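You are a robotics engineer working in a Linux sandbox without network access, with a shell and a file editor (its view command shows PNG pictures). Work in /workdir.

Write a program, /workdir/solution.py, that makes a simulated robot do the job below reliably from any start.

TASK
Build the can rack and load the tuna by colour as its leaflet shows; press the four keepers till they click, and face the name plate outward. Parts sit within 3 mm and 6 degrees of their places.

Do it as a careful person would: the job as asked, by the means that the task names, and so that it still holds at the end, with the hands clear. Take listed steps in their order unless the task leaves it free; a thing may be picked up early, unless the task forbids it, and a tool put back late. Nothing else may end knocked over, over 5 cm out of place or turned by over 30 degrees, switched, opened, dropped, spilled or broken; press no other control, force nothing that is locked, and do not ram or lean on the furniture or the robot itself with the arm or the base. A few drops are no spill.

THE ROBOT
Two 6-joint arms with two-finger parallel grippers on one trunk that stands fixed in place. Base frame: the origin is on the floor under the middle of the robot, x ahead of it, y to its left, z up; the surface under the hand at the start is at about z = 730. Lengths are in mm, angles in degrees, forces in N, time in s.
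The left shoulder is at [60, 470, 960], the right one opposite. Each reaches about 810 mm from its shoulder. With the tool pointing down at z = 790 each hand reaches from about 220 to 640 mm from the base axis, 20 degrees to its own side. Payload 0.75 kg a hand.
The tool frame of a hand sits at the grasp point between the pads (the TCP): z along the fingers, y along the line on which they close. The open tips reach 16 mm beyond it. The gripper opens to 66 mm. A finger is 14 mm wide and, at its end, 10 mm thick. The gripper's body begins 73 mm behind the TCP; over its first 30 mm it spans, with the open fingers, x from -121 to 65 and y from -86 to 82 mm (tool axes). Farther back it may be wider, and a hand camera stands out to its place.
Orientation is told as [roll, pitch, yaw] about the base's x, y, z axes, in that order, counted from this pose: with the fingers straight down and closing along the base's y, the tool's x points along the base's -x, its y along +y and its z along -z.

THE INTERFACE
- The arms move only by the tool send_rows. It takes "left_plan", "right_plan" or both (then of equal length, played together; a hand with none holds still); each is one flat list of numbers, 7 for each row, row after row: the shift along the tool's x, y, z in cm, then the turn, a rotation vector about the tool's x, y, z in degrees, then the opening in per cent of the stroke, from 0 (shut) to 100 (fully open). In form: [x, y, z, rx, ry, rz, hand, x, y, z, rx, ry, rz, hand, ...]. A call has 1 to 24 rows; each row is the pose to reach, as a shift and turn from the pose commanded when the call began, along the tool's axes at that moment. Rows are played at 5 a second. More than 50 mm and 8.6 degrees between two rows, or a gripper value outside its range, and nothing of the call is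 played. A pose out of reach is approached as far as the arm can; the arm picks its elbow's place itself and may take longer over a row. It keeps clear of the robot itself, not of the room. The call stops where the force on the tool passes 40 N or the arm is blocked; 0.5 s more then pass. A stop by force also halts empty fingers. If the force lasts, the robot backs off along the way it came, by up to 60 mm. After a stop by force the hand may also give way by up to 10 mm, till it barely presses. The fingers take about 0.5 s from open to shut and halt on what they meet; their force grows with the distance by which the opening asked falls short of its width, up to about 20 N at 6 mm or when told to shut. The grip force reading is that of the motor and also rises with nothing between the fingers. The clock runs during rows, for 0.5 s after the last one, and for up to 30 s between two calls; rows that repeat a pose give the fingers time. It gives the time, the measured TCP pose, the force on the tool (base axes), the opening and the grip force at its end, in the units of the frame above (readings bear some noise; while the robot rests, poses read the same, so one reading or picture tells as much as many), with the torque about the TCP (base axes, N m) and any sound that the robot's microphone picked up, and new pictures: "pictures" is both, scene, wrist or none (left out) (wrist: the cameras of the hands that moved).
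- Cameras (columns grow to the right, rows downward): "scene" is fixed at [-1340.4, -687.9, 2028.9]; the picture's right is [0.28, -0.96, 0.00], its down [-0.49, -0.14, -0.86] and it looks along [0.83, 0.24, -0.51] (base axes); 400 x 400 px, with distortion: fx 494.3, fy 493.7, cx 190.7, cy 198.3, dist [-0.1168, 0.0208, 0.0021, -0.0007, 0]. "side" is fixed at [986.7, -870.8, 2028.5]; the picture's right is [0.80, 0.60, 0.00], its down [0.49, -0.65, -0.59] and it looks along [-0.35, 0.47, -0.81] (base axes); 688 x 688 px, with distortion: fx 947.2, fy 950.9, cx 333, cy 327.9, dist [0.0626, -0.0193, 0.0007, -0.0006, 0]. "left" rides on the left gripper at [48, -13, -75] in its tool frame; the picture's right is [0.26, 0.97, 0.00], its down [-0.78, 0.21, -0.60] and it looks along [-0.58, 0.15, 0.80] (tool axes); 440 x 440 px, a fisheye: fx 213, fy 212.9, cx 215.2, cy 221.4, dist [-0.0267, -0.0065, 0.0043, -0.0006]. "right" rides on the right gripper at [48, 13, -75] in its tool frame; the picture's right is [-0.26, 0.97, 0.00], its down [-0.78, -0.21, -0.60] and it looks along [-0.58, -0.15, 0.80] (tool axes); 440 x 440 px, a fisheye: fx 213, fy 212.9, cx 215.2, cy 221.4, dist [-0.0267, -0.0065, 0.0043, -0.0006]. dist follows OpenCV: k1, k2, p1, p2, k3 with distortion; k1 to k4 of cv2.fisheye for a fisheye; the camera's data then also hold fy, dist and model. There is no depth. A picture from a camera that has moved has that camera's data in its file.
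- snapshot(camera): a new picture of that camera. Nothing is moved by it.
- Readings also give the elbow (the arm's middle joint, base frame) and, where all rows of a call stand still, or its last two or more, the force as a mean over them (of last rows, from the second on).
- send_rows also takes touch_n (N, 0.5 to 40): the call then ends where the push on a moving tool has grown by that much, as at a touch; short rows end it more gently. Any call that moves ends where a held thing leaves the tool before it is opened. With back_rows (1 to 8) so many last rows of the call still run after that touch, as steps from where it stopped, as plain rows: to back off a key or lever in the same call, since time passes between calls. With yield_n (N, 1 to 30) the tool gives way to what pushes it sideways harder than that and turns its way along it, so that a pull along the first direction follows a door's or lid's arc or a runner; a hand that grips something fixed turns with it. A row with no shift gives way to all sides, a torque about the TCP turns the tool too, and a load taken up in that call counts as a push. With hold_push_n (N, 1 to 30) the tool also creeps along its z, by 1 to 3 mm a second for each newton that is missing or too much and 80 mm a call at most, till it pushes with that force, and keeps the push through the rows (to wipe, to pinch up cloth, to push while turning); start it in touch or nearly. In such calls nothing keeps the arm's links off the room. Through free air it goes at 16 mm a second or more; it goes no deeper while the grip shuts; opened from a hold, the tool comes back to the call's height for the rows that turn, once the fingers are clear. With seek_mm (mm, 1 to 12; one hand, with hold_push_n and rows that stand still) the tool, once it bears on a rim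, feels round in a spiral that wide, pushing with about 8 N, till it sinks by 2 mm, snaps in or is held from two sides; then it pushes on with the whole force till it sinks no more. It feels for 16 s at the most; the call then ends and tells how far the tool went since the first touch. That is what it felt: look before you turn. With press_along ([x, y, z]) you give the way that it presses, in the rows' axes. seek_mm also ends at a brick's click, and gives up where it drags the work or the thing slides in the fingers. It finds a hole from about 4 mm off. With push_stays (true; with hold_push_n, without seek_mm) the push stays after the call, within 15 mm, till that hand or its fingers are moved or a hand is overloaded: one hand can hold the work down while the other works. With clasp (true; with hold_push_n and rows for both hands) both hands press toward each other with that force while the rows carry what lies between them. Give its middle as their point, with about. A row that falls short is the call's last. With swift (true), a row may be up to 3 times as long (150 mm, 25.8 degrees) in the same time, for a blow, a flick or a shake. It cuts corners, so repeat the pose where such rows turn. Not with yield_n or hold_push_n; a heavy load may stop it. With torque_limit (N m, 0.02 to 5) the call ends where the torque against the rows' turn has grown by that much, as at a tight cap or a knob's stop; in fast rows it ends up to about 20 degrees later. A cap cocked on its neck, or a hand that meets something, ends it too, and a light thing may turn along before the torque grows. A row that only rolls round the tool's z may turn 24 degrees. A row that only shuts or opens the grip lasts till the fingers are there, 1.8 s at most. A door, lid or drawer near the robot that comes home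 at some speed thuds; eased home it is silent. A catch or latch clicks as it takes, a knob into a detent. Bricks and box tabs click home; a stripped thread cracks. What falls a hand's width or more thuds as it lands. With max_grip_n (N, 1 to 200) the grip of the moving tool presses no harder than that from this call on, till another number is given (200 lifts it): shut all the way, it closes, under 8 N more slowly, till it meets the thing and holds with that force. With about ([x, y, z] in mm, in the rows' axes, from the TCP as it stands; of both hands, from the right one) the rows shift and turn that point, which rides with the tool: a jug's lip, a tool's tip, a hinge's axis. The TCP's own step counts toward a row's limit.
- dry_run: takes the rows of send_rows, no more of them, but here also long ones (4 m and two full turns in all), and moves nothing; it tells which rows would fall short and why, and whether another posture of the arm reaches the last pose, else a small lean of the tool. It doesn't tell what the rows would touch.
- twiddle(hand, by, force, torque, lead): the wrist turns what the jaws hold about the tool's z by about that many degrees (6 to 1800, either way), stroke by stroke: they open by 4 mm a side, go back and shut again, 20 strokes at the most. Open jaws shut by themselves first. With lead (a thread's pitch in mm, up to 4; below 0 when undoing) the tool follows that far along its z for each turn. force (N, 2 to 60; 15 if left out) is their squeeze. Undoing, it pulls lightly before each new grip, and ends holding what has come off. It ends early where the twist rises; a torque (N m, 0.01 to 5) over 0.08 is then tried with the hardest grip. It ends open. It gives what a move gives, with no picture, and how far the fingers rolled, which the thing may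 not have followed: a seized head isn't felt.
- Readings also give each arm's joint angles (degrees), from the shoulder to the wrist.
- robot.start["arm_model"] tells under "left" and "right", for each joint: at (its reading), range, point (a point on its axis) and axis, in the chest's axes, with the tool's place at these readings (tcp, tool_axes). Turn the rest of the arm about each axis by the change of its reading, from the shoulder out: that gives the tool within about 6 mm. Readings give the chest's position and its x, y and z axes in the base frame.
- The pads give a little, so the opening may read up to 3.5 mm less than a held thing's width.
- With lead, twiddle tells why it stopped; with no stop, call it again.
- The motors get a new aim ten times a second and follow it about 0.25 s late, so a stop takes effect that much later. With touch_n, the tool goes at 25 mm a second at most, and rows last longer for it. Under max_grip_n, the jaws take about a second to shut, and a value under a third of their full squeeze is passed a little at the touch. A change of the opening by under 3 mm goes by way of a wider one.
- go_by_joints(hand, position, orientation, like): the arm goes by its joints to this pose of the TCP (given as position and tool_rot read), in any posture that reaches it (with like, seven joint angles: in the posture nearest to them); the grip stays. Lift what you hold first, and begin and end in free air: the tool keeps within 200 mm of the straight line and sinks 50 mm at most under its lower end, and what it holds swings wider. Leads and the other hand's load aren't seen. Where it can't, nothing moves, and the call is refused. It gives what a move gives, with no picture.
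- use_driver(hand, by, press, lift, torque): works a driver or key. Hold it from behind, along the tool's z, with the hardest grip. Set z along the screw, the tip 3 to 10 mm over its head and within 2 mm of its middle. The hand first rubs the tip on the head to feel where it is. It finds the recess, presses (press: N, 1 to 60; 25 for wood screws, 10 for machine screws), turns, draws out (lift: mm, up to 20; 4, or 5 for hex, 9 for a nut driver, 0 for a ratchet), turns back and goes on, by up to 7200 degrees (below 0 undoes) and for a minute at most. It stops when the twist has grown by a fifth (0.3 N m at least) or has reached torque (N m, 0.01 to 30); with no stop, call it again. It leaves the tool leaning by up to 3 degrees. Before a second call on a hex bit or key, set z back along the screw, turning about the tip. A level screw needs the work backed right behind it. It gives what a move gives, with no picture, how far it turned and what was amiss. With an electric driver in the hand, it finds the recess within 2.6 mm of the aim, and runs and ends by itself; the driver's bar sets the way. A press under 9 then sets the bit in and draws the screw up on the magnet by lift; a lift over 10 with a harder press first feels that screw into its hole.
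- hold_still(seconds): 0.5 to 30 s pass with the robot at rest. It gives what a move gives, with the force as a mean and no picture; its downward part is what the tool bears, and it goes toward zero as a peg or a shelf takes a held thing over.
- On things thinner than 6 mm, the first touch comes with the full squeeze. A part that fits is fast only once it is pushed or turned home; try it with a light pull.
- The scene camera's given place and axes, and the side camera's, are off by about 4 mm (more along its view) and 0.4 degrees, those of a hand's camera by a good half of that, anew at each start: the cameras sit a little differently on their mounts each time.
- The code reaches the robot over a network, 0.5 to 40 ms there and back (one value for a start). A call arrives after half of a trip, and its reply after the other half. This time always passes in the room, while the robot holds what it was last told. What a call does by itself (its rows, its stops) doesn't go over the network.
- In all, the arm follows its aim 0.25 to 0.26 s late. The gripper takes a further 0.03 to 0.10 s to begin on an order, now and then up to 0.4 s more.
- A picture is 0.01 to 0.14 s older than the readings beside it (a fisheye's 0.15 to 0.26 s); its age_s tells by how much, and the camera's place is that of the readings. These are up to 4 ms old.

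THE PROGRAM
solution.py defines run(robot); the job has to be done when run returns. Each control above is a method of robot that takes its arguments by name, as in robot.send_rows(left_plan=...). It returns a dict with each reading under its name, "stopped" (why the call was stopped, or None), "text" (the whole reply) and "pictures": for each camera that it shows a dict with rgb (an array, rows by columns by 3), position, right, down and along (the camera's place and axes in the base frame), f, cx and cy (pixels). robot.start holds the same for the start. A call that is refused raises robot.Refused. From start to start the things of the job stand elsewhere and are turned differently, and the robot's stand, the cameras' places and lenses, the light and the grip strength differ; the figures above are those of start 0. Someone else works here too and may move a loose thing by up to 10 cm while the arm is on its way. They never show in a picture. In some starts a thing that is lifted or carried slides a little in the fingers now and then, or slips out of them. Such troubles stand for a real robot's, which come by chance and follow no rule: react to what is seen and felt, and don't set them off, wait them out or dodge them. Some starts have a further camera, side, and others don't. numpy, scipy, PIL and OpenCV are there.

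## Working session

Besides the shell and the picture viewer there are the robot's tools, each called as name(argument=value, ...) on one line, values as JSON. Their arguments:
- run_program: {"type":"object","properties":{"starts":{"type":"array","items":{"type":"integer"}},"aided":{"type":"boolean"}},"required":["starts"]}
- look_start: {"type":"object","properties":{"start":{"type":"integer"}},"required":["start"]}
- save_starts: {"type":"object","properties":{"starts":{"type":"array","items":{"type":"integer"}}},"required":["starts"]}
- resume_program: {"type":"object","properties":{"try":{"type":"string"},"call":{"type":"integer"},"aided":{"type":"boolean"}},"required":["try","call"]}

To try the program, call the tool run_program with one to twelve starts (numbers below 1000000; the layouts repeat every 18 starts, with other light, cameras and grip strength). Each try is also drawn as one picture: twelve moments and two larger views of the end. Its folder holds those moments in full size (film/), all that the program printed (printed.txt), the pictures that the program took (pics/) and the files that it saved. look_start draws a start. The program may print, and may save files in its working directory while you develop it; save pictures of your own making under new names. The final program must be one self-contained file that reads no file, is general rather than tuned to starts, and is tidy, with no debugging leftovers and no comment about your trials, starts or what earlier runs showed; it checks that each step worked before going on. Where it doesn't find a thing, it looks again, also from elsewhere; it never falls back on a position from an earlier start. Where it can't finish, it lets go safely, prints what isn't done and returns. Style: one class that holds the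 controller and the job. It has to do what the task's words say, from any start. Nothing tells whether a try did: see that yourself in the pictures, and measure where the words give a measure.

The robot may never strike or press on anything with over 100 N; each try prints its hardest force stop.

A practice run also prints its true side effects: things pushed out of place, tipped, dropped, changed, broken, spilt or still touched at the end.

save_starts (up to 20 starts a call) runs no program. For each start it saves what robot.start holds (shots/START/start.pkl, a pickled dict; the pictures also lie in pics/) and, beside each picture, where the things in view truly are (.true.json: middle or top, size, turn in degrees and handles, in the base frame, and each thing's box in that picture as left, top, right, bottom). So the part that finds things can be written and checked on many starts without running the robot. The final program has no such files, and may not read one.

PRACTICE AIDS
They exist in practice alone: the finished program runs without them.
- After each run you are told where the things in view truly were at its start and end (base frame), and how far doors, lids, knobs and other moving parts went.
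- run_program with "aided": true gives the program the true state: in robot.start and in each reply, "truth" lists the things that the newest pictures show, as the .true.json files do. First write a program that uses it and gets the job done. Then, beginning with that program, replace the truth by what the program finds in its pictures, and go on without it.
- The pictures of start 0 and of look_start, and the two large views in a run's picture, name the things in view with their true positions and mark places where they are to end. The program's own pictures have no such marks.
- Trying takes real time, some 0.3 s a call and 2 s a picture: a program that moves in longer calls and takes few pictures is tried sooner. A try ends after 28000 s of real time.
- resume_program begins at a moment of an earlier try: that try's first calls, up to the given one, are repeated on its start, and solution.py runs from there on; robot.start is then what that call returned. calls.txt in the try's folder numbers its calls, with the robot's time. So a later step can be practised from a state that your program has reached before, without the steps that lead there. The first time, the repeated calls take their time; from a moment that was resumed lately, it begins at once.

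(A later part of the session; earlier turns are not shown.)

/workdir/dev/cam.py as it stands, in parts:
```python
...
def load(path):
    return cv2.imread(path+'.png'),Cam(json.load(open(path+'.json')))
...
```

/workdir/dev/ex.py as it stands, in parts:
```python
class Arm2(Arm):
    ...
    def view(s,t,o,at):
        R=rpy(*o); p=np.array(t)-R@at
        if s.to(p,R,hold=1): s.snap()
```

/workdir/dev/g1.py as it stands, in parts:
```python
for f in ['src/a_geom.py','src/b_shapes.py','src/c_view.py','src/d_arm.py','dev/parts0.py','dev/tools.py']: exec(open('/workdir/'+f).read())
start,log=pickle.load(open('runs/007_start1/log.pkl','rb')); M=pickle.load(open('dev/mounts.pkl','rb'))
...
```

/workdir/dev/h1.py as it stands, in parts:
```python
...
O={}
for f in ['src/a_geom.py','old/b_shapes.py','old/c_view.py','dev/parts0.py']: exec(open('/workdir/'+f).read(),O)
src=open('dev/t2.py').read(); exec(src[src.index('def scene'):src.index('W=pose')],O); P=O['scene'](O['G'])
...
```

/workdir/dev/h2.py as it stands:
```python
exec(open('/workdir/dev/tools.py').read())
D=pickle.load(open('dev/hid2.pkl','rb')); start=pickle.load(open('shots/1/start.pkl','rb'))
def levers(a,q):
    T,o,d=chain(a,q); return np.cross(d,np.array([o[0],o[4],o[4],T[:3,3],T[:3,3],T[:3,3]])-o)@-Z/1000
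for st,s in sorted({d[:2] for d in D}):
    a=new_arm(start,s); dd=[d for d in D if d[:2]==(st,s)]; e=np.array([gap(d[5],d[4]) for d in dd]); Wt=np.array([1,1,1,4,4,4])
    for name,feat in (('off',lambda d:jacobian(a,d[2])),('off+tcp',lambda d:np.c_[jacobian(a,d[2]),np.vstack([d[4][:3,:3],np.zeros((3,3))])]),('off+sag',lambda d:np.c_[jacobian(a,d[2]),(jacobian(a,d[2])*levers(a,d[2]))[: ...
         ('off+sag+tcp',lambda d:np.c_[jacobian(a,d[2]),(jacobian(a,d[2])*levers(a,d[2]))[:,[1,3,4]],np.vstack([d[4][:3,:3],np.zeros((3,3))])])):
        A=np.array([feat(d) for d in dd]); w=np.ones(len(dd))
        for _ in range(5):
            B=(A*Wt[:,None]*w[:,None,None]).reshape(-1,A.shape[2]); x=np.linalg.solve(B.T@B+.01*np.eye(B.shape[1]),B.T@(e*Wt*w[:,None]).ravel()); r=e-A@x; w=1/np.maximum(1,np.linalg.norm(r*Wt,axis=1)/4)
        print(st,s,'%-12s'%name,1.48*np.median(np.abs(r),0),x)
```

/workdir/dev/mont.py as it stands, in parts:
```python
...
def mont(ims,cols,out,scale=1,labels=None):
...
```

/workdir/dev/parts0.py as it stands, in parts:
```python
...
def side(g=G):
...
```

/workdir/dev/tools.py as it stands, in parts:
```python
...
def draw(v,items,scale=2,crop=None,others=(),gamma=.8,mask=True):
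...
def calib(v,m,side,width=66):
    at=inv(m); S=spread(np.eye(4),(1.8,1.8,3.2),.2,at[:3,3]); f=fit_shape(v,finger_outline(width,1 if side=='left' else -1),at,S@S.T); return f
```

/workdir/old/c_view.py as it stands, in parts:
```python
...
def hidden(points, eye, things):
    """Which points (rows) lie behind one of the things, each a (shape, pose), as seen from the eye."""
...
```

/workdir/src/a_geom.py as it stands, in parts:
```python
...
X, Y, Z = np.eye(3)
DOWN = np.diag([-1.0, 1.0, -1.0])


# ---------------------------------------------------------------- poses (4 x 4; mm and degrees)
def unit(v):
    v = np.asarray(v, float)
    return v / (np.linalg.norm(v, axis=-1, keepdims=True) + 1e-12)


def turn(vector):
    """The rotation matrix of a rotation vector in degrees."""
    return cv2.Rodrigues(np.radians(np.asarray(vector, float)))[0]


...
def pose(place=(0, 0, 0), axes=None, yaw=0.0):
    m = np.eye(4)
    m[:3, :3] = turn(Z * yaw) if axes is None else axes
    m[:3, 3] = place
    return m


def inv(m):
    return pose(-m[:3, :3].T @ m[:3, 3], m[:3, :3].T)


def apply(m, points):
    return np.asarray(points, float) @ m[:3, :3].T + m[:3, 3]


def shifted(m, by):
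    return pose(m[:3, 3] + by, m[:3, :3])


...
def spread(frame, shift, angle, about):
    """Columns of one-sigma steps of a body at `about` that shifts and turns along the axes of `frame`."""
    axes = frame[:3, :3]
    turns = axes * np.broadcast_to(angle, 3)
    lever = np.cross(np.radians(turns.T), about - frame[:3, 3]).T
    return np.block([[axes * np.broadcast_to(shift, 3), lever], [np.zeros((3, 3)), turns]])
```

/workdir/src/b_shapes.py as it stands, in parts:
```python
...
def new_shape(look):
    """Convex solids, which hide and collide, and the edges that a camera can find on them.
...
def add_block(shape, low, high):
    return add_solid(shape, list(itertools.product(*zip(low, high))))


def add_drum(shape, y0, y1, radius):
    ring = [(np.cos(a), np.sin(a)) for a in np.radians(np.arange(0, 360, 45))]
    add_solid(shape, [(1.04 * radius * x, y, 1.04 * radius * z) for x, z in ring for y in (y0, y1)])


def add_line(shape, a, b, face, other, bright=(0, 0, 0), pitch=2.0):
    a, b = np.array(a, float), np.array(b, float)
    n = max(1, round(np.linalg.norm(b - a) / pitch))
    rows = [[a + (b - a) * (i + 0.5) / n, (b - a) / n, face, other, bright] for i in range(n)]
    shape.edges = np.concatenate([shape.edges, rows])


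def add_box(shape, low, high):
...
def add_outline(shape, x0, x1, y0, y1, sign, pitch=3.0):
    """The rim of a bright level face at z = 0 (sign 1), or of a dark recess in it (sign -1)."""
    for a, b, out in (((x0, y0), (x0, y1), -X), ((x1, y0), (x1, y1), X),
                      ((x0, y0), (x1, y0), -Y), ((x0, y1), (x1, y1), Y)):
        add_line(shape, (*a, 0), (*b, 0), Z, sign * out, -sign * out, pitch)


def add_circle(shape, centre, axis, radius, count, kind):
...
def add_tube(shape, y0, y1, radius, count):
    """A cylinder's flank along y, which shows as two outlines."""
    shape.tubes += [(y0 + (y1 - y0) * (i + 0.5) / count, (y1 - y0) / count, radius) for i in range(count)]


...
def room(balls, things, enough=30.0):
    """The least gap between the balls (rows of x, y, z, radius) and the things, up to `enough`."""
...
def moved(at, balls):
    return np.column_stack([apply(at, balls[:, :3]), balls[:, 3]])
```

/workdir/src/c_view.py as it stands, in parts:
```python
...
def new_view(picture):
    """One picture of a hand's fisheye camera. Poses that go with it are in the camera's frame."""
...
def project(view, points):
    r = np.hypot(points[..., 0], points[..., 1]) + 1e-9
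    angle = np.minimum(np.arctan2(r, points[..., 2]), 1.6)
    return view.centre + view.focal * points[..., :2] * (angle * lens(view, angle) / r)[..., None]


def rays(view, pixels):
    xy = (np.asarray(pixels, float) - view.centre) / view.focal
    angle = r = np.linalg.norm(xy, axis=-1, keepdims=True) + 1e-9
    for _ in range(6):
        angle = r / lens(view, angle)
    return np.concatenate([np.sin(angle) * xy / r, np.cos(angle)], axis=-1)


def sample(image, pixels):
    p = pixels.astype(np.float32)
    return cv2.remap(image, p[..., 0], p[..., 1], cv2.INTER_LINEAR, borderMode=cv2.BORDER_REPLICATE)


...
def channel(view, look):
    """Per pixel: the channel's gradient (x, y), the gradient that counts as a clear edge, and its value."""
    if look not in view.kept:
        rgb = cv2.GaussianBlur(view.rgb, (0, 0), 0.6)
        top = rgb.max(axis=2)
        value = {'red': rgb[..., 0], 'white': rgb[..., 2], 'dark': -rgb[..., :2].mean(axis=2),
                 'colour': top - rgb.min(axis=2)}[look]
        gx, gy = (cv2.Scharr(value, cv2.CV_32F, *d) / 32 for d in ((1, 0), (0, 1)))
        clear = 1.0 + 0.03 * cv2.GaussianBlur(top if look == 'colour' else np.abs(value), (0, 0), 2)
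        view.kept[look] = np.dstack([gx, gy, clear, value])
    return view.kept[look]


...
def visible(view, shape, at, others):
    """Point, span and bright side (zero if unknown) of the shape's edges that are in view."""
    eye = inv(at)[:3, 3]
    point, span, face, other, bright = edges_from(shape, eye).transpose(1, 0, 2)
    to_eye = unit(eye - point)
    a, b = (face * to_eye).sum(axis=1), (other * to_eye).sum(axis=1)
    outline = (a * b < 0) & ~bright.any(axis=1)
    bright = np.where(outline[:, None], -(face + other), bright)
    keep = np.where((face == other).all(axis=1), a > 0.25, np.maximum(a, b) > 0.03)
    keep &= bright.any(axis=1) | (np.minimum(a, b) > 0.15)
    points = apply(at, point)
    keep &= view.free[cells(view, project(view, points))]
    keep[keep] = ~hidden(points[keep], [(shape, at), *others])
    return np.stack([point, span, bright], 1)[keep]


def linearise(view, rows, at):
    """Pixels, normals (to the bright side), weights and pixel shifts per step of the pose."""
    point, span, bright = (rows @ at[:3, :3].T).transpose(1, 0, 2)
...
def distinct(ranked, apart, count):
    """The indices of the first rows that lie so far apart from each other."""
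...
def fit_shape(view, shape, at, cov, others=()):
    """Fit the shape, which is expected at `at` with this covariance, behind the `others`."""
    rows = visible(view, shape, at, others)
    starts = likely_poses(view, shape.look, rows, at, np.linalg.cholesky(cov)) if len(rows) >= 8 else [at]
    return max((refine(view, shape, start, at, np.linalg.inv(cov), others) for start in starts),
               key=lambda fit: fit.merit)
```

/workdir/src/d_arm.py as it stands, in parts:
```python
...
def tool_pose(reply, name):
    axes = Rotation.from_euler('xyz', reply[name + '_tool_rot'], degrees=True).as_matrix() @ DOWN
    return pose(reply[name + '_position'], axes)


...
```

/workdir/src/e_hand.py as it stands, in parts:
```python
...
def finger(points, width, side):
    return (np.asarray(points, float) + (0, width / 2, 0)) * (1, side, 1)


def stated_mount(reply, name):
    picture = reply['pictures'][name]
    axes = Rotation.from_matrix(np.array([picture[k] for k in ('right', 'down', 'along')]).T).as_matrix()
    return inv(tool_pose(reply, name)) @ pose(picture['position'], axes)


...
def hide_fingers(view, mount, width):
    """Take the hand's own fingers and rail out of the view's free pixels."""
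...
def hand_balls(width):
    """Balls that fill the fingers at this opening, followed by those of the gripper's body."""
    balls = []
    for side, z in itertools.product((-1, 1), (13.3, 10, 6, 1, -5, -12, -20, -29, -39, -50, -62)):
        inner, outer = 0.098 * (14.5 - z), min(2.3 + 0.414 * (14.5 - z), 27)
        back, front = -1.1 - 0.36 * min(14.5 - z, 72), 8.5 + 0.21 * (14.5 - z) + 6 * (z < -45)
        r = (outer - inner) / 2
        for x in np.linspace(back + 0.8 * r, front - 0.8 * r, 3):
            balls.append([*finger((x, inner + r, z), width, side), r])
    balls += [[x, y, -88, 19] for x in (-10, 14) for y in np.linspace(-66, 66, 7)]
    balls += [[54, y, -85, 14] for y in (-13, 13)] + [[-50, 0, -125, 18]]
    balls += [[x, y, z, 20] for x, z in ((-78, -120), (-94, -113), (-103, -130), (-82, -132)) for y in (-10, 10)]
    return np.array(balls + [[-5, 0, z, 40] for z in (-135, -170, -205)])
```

```bash
cd /workdir
python3 - <<'E'
s=open('src/e_hand.py').read()
s=s.replace("return (np.asarray(points, float) + (0, width / 2, 0)) * (1, side, 1)","return (np.asarray(points, float) + (-0.3, width / 2, 1.2)) * (1, side, 1)")
s=s.replace("""    balls += [[x, y, -88, 19] for x in (-10, 14) for y in np.linspace(-66, 66, 7)]
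    balls += [[54, y, -85, 14] for y in (-13, 13)] + [[-50, 0, -125, 18]]
    balls += [[x, y, z, 20] for x, z in""","""    balls += [[x, y, -88, 21] for x in (-10, 14) for y in np.linspace(-66, 66, 7)]
    balls += [[54, y, -85, 16] for y in (-13, 13)] + [[-50, 0, -125, 20]]
    balls += [[x, y, z, 23] for x, z in""")
open('src/e_hand.py','w').write(s)
s=open('src/c_view.py').read()
s=s.replace("""'colour': top - rgb.min(axis=2)}[look]""","""'colour': top - rgb.min(axis=2), 'green': rgb @ np.float32([-1, 1.5, -0.5])}[look]""")
s=s.replace("""top if look == 'colour' else np.abs(value)""","""top if look in ('colour', 'green') else np.abs(value)""")
s=s.replace("""    keep[keep] = ~hidden(points[keep], [(shape, at), *others])
""","""    keep[keep] = ~hidden(points[keep], [(shape, at), *others])
    outline &= keep
    beyond = 2 * apply(at, point[outline] - bright[outline])
    alike = [thing for thing in others if thing[0].look == shape.look]
    bright[outline] *= ~hidden(beyond, [(shape, at), *alike])[:, None]
""")
s+='''

def sweep(view, kind, camera, floor, count):
    """Rough poses, best first, in which a part of this kind may rest anywhere in the view.

    `floor` gives the height of the ground at places, and nan where no part is looked for.
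    """
    random = np.random.default_rng(0)
    _, _, clear, value = cv2.split(channel(view, kind.shape.look))
    rise = cv2.morphologyEx(value, cv2.MORPH_TOPHAT, np.ones((kind.blob, kind.blob), np.uint8))
    pixels = np.argwhere(view.free & (rise > 4 * clear))[::2, ::-1]
    sight = rays(view, pixels) @ camera[:3, :3].T
    sight = sight[sight[:, 2] < -0.55]
    sight /= -sight[:, 2:]
    sight = sight[np.isfinite(floor(camera[:3, 3] + sight * (camera[2, 3] - TABLE - 30)))]
    if len(sight) == 0:
        return []
    image = np.dstack([cv2.GaussianBlur(value, (0, 0), 1.2), 5 * clear, view.free.astype(np.float32)])
    swing, found = 150 / kind.shape.radius, []
    for rest in kind.rests:
        edges = kind.shape.edges[random.permutation(len(kind.shape.edges))] @ rest[:3, :3].T
        edges = edges[edges[:, 2:4, 2].max(axis=1) > -0.3][:96]
        edges[:, 0] += rest[:3, 3]
        n = 12000 // len(kind.rests)
        yaw, point = random.uniform(0, 360, n), edges[random.integers(len(edges), size=n), 0]
        hit = camera[:3, 3] + sight[random.integers(len(sight), size=n)] * (camera[2, 3] - TABLE - 8 - point[:, 2:])
        place = hit[:, 0] + 1j * hit[:, 1] - (point[:, 0] + 1j * point[:, 1]) * np.exp(1j * np.radians(yaw))
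        tried = np.column_stack([place.real, place.imag, yaw])
        for width, keep in ((2.0, 40), (1.2, 20), (0.6, 12), (0.0, count)):
            score = contrast(view, image, edges, camera, tried, floor(tried))
            order = np.argsort(-score)[:1500]
            order = order[distinct(tried[order] * (1, 1, 0.5 / swing), 8 if width else 14, keep)]
            best = tried[order]
            tried = np.vstack([best, np.repeat(best, 40, axis=0) + random.normal(size=(40 * len(best), 3))
                               * width * (2, 2, swing)])
        found += [(s, pose((x, y, z), yaw=a) @ rest) for s, (x, y, a), z in zip(score[order], best, floor(best))]
    return [at for s, at in sorted(found, key=lambda pair: -pair[0])[:count] if s > 0.3]


def contrast(view, image, edges, camera, places, heights):
    """For each row of x, y and yaw: how much brighter the picture is inside the edges than outside."""
    point, _, face, other, bright = edges.transpose(1, 0, 2)
    axes = Rotation.from_rotvec(np.outer(places[:, 2], Z), degrees=True).as_matrix()
    eye = np.einsum('nji,nj->ni', axes, camera[:3, 3] - np.column_stack([places[:, :2], np.nan_to_num(heights)]))
    a, b = (eye @ normal.T - (point * normal).sum(axis=1) for normal in (face, other))
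    marked = bright.any(axis=1)
    facing = np.where(marked, a > 0, a * b < 0)
    inward = unit(np.where(marked[:, None], bright, -(face + other)))
    to_camera = (axes.transpose(0, 2, 1) @ camera[:3, :3]).astype(np.float32)
    inner, outer = (sample(image, project(view, (point + k * inward - eye[:, None]).astype(np.float32) @ to_camera))
                    for k in (2.5, -3.5))
    counted = facing * inner[..., 2] * outer[..., 2]
    score = (counted * np.tanh((inner[..., 0] - outer[..., 0]) / inner[..., 1])).sum(axis=1)
    return np.isfinite(heights) * score / (np.maximum(counted.sum(axis=1), 0.6 * facing.sum(axis=1)) + 2)
'''
open('src/c_view.py','w').write(s)
s=open('src/a_geom.py').read()
s=s.replace("DOWN = np.diag([-1.0, 1.0, -1.0])\n","DOWN = np.diag([-1.0, 1.0, -1.0])\nTABLE = 730.0\n")
open('src/a_geom.py','w').write(s)
E
cat > src/f_parts.py <<'E'


# ---------------------------------------------------------------- the parts of the kit

MAT = 12.0
GROOVE, SLOT = 8.0, 8.0  # depths
LOW, HIGH = 42.0, 87.0  # a side's steps
PAD = np.array([3.5, 0.0, 7.0])  # the middle of the grip in the tool frame


def new_kind(name, shape, rests, **facts):
    """A sort of part. `rests` are its ways to lie, as a turn and the height of its origin."""
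    kind = Record(name=name, shape=shape, rests=[pose(Z * height, turn(by)) for by, height in rests], count=1, blob=21,
                  grasps=[], symmetries=[np.eye(4)], weight=0.15, centre=np.zeros(3), lift=25.0, stand=None)
    vars(kind).update(facts)
    rim = np.unique(np.vstack([shape.corners, shape.edges[::5, 0]]).round(), axis=0)
    kind.balls = np.column_stack([rim, np.zeros(len(rim))])[distinct(rim, 9, 90)]
    return kind


def add_grasps(kind, points, closing, approach, leans, width):
    """Grips on the points, leaning about the closing axis, as far as the hand fits round the part."""
    for point, lean, flip in itertools.product(points, leans, (1, -1)):
        along = turn(closing * lean) @ approach
        axes = np.array([np.cross(flip * closing, along), flip * closing, along]).T
        tool = pose(point - axes @ PAD, axes)
        if room(moved(tool, hand_balls(width + 3)), [(kind.shape, np.eye(4))]) > 0:
            kind.grasps.append(Record(tool=tool, width=width))


def rolls():
    return [pose(axes=turn(Y * roll), yaw=0) @ pose(yaw=yaw) for roll in range(0, 360, 15) for yaw in (0, 180)]


def plinth_kind():
    """Origin in the middle of its top; x points away from the name slot."""
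    shape = add_block(new_shape('red'), (-94, -128, -20), (94, 128, 0))
    add_outline(shape, -94, 94, -128, 128, 1)
    add_outline(shape, -87.3, -82.2, -60.5, 60.5, -1)
    for y in (-112, 112):
        add_outline(shape, -74.35, 82.35, y - 7.5, y + 7.5, -1)
    return new_kind('plinth', shape, [(0 * Z, 20)], blob=241)


def mat_kind():
    shape = add_block(new_shape('green'), (-168, -408, -MAT), (168, 408, 0))
    add_outline(shape, -168, 168, -408, 408, 1, 8)
    return new_kind('mat', shape, [])


def side_kind():
    """Origin in the middle of its foot; x points to the high step."""
    shape, profile = new_shape('white'), [(-78, 0)]
    for hole, top in ((-39, LOW), (39, HIGH)):
        add_block(shape, (hole - 39, -6, 0), (hole + 39, 6, top - 12))
        for a, b in ((-39, -29.5), (-18.5, 18.5), (29.5, 39)):
            add_block(shape, (hole + a, -6, top - 12), (hole + b, 6, top))
        add_circle(shape, np.array([hole, 0, top]), Z, 2.8, 12, 'hole')
        notch = ((-6.65, 0), (-5.5, 3), (-5.5, 12), (5.5, 12), (5.5, 3), (6.65, 0))
        profile += [(hole - 39, top), *((hole + n + x, top - z) for n in (-24, 24) for x, z in notch), (hole + 39, top)]
    points = np.array([(x, 0, z) for x, z in profile + [(78, 0)]], float)
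    normals = unit(np.cross(np.roll(points, -1, 0) - points, Y))
    for a, b, before, normal in zip(points, np.roll(points, -1, 0), np.roll(normals, 1, 0), normals):
        for face in (-Y, Y):
            add_line(shape, a + 6 * face, b + 6 * face, normal, face)
        if np.cross(before, normal)[1] > 0.7:
            add_line(shape, a - 6 * Y, a + 6 * Y, before, normal)
    kind = new_kind('side', shape, [(0 * Z, 3), (X * 90, 6), (X * -90, 6)], count=2, blob=61, weight=0.8,
                    centre=np.array([13.6, 0, 36]), stand=add_block(new_shape(''), (-52, -20, -4), (52, 20, 13)))
    add_grasps(kind, [(x, 0, z) for x, z in ((-39, 30), (-12, 27), (14, 42), (14, 60), (39, 70), (62, 58))],
               Y, -Z, range(-75, 76, 15), 12)
    return kind


def rod_kind():
    shape = new_shape('dark')
    add_drum(shape, -120, 120, 5)
    for y in range(-100, 101, 50):
        add_drum(shape, y - 3.5, y + 3.5, 8.7)
        add_tube(shape, y - 3.5, y + 3.5, 8.7, 4)
        for end in (-Y, Y):
            add_circle(shape, y * Y + 3.5 * end, end, 8.7, 24, 'rim')
    kind = new_kind('rod', shape, [(0 * Z, 14)], count=4, weight=0.6, lift=28.0, symmetries=rolls(),
                    stand=add_block(new_shape(''), (-25, -110, -17), (25, 110, -12)))
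    add_grasps(kind, [25 * Y, 75 * Y], X, -Z, range(-60, 61, 15), 10)
    return kind


def keeper_kind():
    """Origin under the middle of its bar, where it bears on the side."""
    shape = new_shape('dark')
    add_box(shape, (-34, -6, 0), (34, 6, 11))
    add_box(shape, (-11, 6.2, -12), (11, 9.2, 11))
    add_box(shape, (-11, -9.2, -12), (11, -6.2, 11))
    kind = new_kind('keeper', shape, [(0 * Z, 12), (X * 90, 9.2), (X * 180, 11)], count=4, blob=41, lift=28.0,
                    symmetries=[np.eye(4), pose(yaw=180)])
    add_grasps(kind, [3 * Z], Y, -Z, range(0, 76, 15), 18.4)
    add_grasps(kind, [(25, 0, 5.5)], Y, -Z, range(-15, 196, 15), 12)
    add_grasps(kind, [(25, 0, 5.5)], Z, -X, range(-90, 91, 15), 11)
    return kind


def plate_kind():
    """Origin in the middle of its foot; the name faces along -x."""
    shape = new_shape('white')
    add_box(shape, (-1.5, -60, 0), (1.5, 60, 36))
    kind = new_kind('plate', shape, [(0 * Z, 3), (Y * 90, 1.5), (Y * -90, 1.5)], blob=45, centre=18 * Z,
                    stand=add_block(new_shape(''), (-14, -35, -4), (14, 35, 10)))
    add_grasps(kind, [(0, y, 26) for y in (-48, -25, 0, 25, 48)], X, -Z, range(-75, 76, 15), 3)
    return kind


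def can_kind():
    shape = new_shape('colour')
    add_drum(shape, -16.5, 16.5, 32.5)
    add_tube(shape, -11.5, 11.5, 31.8, 8)
    for end in (-Y, Y):
        add_circle(shape, 11.5 * end, end, 31.8, 64, 'band')
    kind = new_kind('can', shape, [(0 * Z, 35), (X * 90, 16.5)], count=8, blob=35, weight=1.0, lift=45.0,
                    symmetries=rolls(), stand=add_block(new_shape(''), (-36, -31, -37), (36, 31, -22)))
    add_grasps(kind, [11 * Z, 17 * Z], Y, -Z, [0], 33)
    return kind
E
cat > dev/s1.py <<'E'
exec(open('/workdir/dev/tools.py').read())
t=time.time(); KS=[f() for f in (plinth_kind,side_kind,rod_kind,keeper_kind,plate_kind,can_kind)]; print(time.time()-t,[(k.name,len(k.grasps),len(k.balls),len(k.shape.edges)) for k in KS])
D=pickle.load(open('dev/hid2.pkl','rb')); ims=[]
for st,s,idx in ((1,'left',0),(7,'left',2),(10,'left',5),(1,'right',1),(7,'right',3),(10,'right',4)):
    start,log=pickle.load(open(f'runs/007_start{st}/log.pkl','rb')); c=[t for t in start['truth'] if t['name']=='bamboo plinth'][0]['centre']
    d=[d for d in D if d[:2]==(st,s)][idx]; r=[l[2] for l in log if np.allclose(tool_pose(l[2],s),d[4])][0]
    m=inv(calib(new_view(start['pictures'][s]),stated_mount(start,s),s).at); v=new_view(r['pictures'][s]); hide_fingers(v,m,66); cam=shifted(d[5],-1.2*d[5][:3,2])@m
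    def floor(p):
        x,y=np.abs(p[:,0]-c[0]+42),np.abs(p[:,1]-c[1]+3); return np.where((x<168)&(y<408),742,np.where((x<250)&(y<520),730,np.nan))
    items=[]
    for k in KS:
        t=time.time(); cands=sweep(v,k,cam,floor,k.count+3); t1=time.time()-t; res=[]
        for w in cands:
            at=inv(cam)@w; S=spread(inv(cam)@pose(w[:3,3]),(4,4,3),(1,1,200/k.shape.radius),at[:3,3]); f=fit_shape(v,k.shape,at,S@S.T); res.append('%.2f/%d(%d,%d)'%(f.share,f.seen,*((cam@f.at)[:3,3]-c)[:2]))
            if f.share>.45: items.append((k.shape,f.at))
        print(st,s,k.name,'%.1f %.1f'%(t1,time.time()-t-t1),*res)
    ims.append(draw(v,items,1.5,(0,300,0,440)))
mont(ims,2,'v/a.png')
E
python3 dev/s1.py
```

```text
0.15265250205993652 [('plinth', 0, 90, 608), ('side', 103, 90, 676), ('rod', 27, 44, 240), ('keeper', 68, 34, 376), ('plate', 100, 28, 320), ('can', 4, 26, 128)]
1 left plinth 1.0 0.3 0.81/746(10,-2) 0.89/892(0,0) 0.84/766(-1,0) 0.90/893(0,0)
1 left side 0.5 0.4 0.36/256(-135,282) 0.38/311(33,316) 0.40/184(-130,243) 0.29/287(-132,251) 0.11/259(-124,201)
1 left rod 0.5 0.5 0.71/110(-97,283) 0.77/111(-97,283) 0.72/131(-57,333) 0.70/160(-57,283) 0.64/97(-58,383) 0.69/160(-57,283) 0.72/130(-57,333)
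1 left keeper 0.5 0.3 0.45/81(-69,386) 0.44/147(-90,-50) 0.16/76(-145,179) 0.23/174(-94,294) 0.19/167(-95,293) 0.18/126(-88,351) 0.22/146(-67,343)
1 left plate 0.4 0.2 0.47/209(1,122) 0.44/169(-97,311) 0.74/254(-55,260) 0.43/282(-97,222)
1 left can 0.4 0.4 0.32/98(-123,206) 0.29/98(-123,207) 0.50/49(-124,256) 0.24/77(-124,233) 0.34/70(-125,236) 0.38/53(-93,337) 0.33/96(-91,207) 0.32/77(-92,319) 0.30/77(-92,319) 0.29/47(116,80) 0.20/50(-58,385)
7 left plinth 0.6 0.2 0.21/783(-59,283) 0.23/703(-59,265) 0.22/884(-58,304) 0.22/633(-91,215)
7 left side 0.4 0.3 0.53/280(-142,323) 0.37/443(-148,329) 0.25/304(-145,274) 0.32/342(-54,277) 0.36/316(33,260)
7 left rod 0.5 0.4 0.72/95(-139,282) 0.76/106(-57,283) 0.78/95(-98,282) 0.59/125(-98,333) 0.63/95(-97,283) 0.74/69(-177,282) 0.74/69(-177,282)
7 left keeper 0.4 0.4 0.29/134(14,236) 0.16/131(-143,278) 0.19/183(-139,287) 0.28/175(-112,286) 0.23/211(-97,345) 0.28/202(-180,340) 0.15/98(-46,266)
7 left plate 0.4 0.2 0.83/89(-59,263) 0.71/131(-59,302) 0.65/130(-58,332) 0.67/213(-186,343)
7 left can 0.5 0.5 0.62/103(-71,322) 0.62/103(-71,322) 0.49/103(-71,342) 0.44/104(-71,281) 0.43/104(-71,285) 0.49/102(-71,343) 0.59/48(-71,258) 0.51/64(-71,265) 0.59/102(-71,306) 0.58/102(-71,306) 0.26/45(-256,359)
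10 left plinth 0.4 0.3 0.97/897(0,0) 0.97/897(0,0) 0.46/855(-8,245) 0.84/1030(0,0)
10 left side 0.4 0.3 0.38/243(-52,253) 0.49/238(-119,260) 0.38/264(131,50) 0.25/366(-143,195) 0.39/246(131,34)
10 left rod 0.5 0.4 0.33/119(-59,182) 0.41/132(-58,132) 0.46/118(-58,182) 0.41/133(-58,131) 0.35/109(-57,232) 0.30/104(-93,130) 0.32/123(-98,180)
10 left keeper 0.4 0.3 0.36/113(189,275) 0.53/74(-136,207) 0.33/204(16,228) 0.34/167(-97,208) 0.39/174(16,250) 0.33/166(-97,208) 0.32/148(-58,230)
10 left plate 0.4 0.2 0.83/91(-57,225) 0.83/91(-57,225) 0.47/166(-96,225) 0.59/130(-222,94)
10 left can 0.3 0.4 0.49/118(-73,208) 0.49/118(-73,208) 0.53/83(-104,208) 0.50/53(-73,230) 0.53/83(-104,208) 0.48/121(-73,208) 0.44/51(-73,231) 0.47/121(-73,208) 0.14/27(199,50) 0.26/42(199,51)
1 right plinth 0.4 0.1 0.21/1200(4,-223) 0.17/875(16,-154)
1 right side 0.4 0.3 0.34/251(-100,-363) 0.44/160(4,-5) 0.56/158(-83,-3) 0.20/318(-84,-375) 0.23/312(91,-425)
1 right rod 0.5 0.4 0.28/119(129,-511) 0.24/118(127,-512) 0.23/97(-66,-348) 0.40/79(-60,-352) 0.34/73(-65,-352) 0.20/66(-69,-108) 0.21/68(-98,-100)
1 right keeper 0.4 0.3 0.36/149(-4,-137) 0.16/111(11,-128) 0.46/88(-72,-342) 0.35/153(-4,-138) 0.52/184(107,-426) 0.35/149(-5,-137) 0.38/200(-61,-299)
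1 right plate 0.4 0.2 0.40/102(173,-90) 0.45/111(173,-98) 0.44/166(133,-153) 0.42/149(189,-145)
1 right can 0.3 0.4 0.96/98(-52,-312) 0.95/99(-52,-250) 0.95/99(-52,-250) 0.95/99(-52,-250) 0.96/98(-52,-312) 0.66/71(-64,-313) 0.69/56(-71,-313) 0.91/84(-52,-187) 0.17/65(-100,-129) 0.25/58(-108,-134) 0.26/69(-72,-115)
7 right plinth 0.5 0.3 0.85/905(0,0) 0.47/882(-3,-248) 0.78/868(10,0) 0.97/964(0,0)
7 right side 0.4 0.3 0.22/285(-222,-267) 0.23/313(-154,-229) 0.18/381(-167,-201) 0.13/245(-159,-236) 0.48/378(-16,-119)
7 right rod 0.5 0.4 0.28/143(30,-106) 0.19/99(50,-132) 0.19/161(-23,-131) 0.26/145(-20,-106) 0.17/140(9,-108) 0.20/165(76,-132) 0.31/68(157,-272)
7 right keeper 0.4 0.3 0.25/141(-198,-136) 0.16/200(-183,-140) 0.19/81(76,-98) 0.22/202(-186,-216) 0.25/187(-173,-135) 0.20/207(-182,-213) 0.24/193(-191,-144)
7 right plate 0.4 0.2 0.64/248(19,-119) 0.65/248(19,-119) 0.46/219(131,-186) 0.45/219(131,-179)
7 right can 0.3 0.4 0.91/105(-51,-188) 0.91/105(-51,-188) 0.91/105(-51,-188) 0.92/110(-51,-250) 0.92/110(-51,-250) 0.92/110(-51,-250) 0.35/43(77,-92) 0.31/34(82,-95) 0.20/56(63,-92)
10 right plinth 0.3 0.3 0.69/567(22,0) 0.43/1287(7,-248) 0.43/1291(7,-248) 0.30/1228(26,-248)
10 right side 0.5 0.4 0.33/366(12,-89) 0.22/351(-88,-325) 0.43/321(20,-120) 0.36/271(-90,-267) 0.28/344(-86,-268)
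10 right rod 0.4 0.4 0.31/115(29,-107) 0.20/132(-23,-134) 0.23/131(29,-133) 0.13/114(13,-133) 0.31/115(-20,-107) 0.21/96(-49,-131) 0.17/106(0,-132)
10 right keeper 0.4 0.4 0.57/137(-60,-100) 0.75/153(162,-287) 0.70/150(160,-287) 0.69/143(163,-286) 0.34/132(148,-365) 0.36/154(164,-287) 0.71/134(148,-365)
10 right plate 0.4 0.2 0.48/223(-29,-120) 0.46/174(-56,-119) 0.30/227(-62,-135) 0.30/240(-51,-171)
10 right can 0.3 0.4 0.91/94(-51,-188) 0.91/94(-51,-188) 0.91/93(-51,-251) 0.91/93(-51,-251) 0.90/80(-51,-376) 0.90/80(-51,-376) 0.90/93(-51,-251) 0.90/94(-51,-188) 0.28/34(119,-105) 0.28/63(-68,-447) 0.20/43(127,-92)
```

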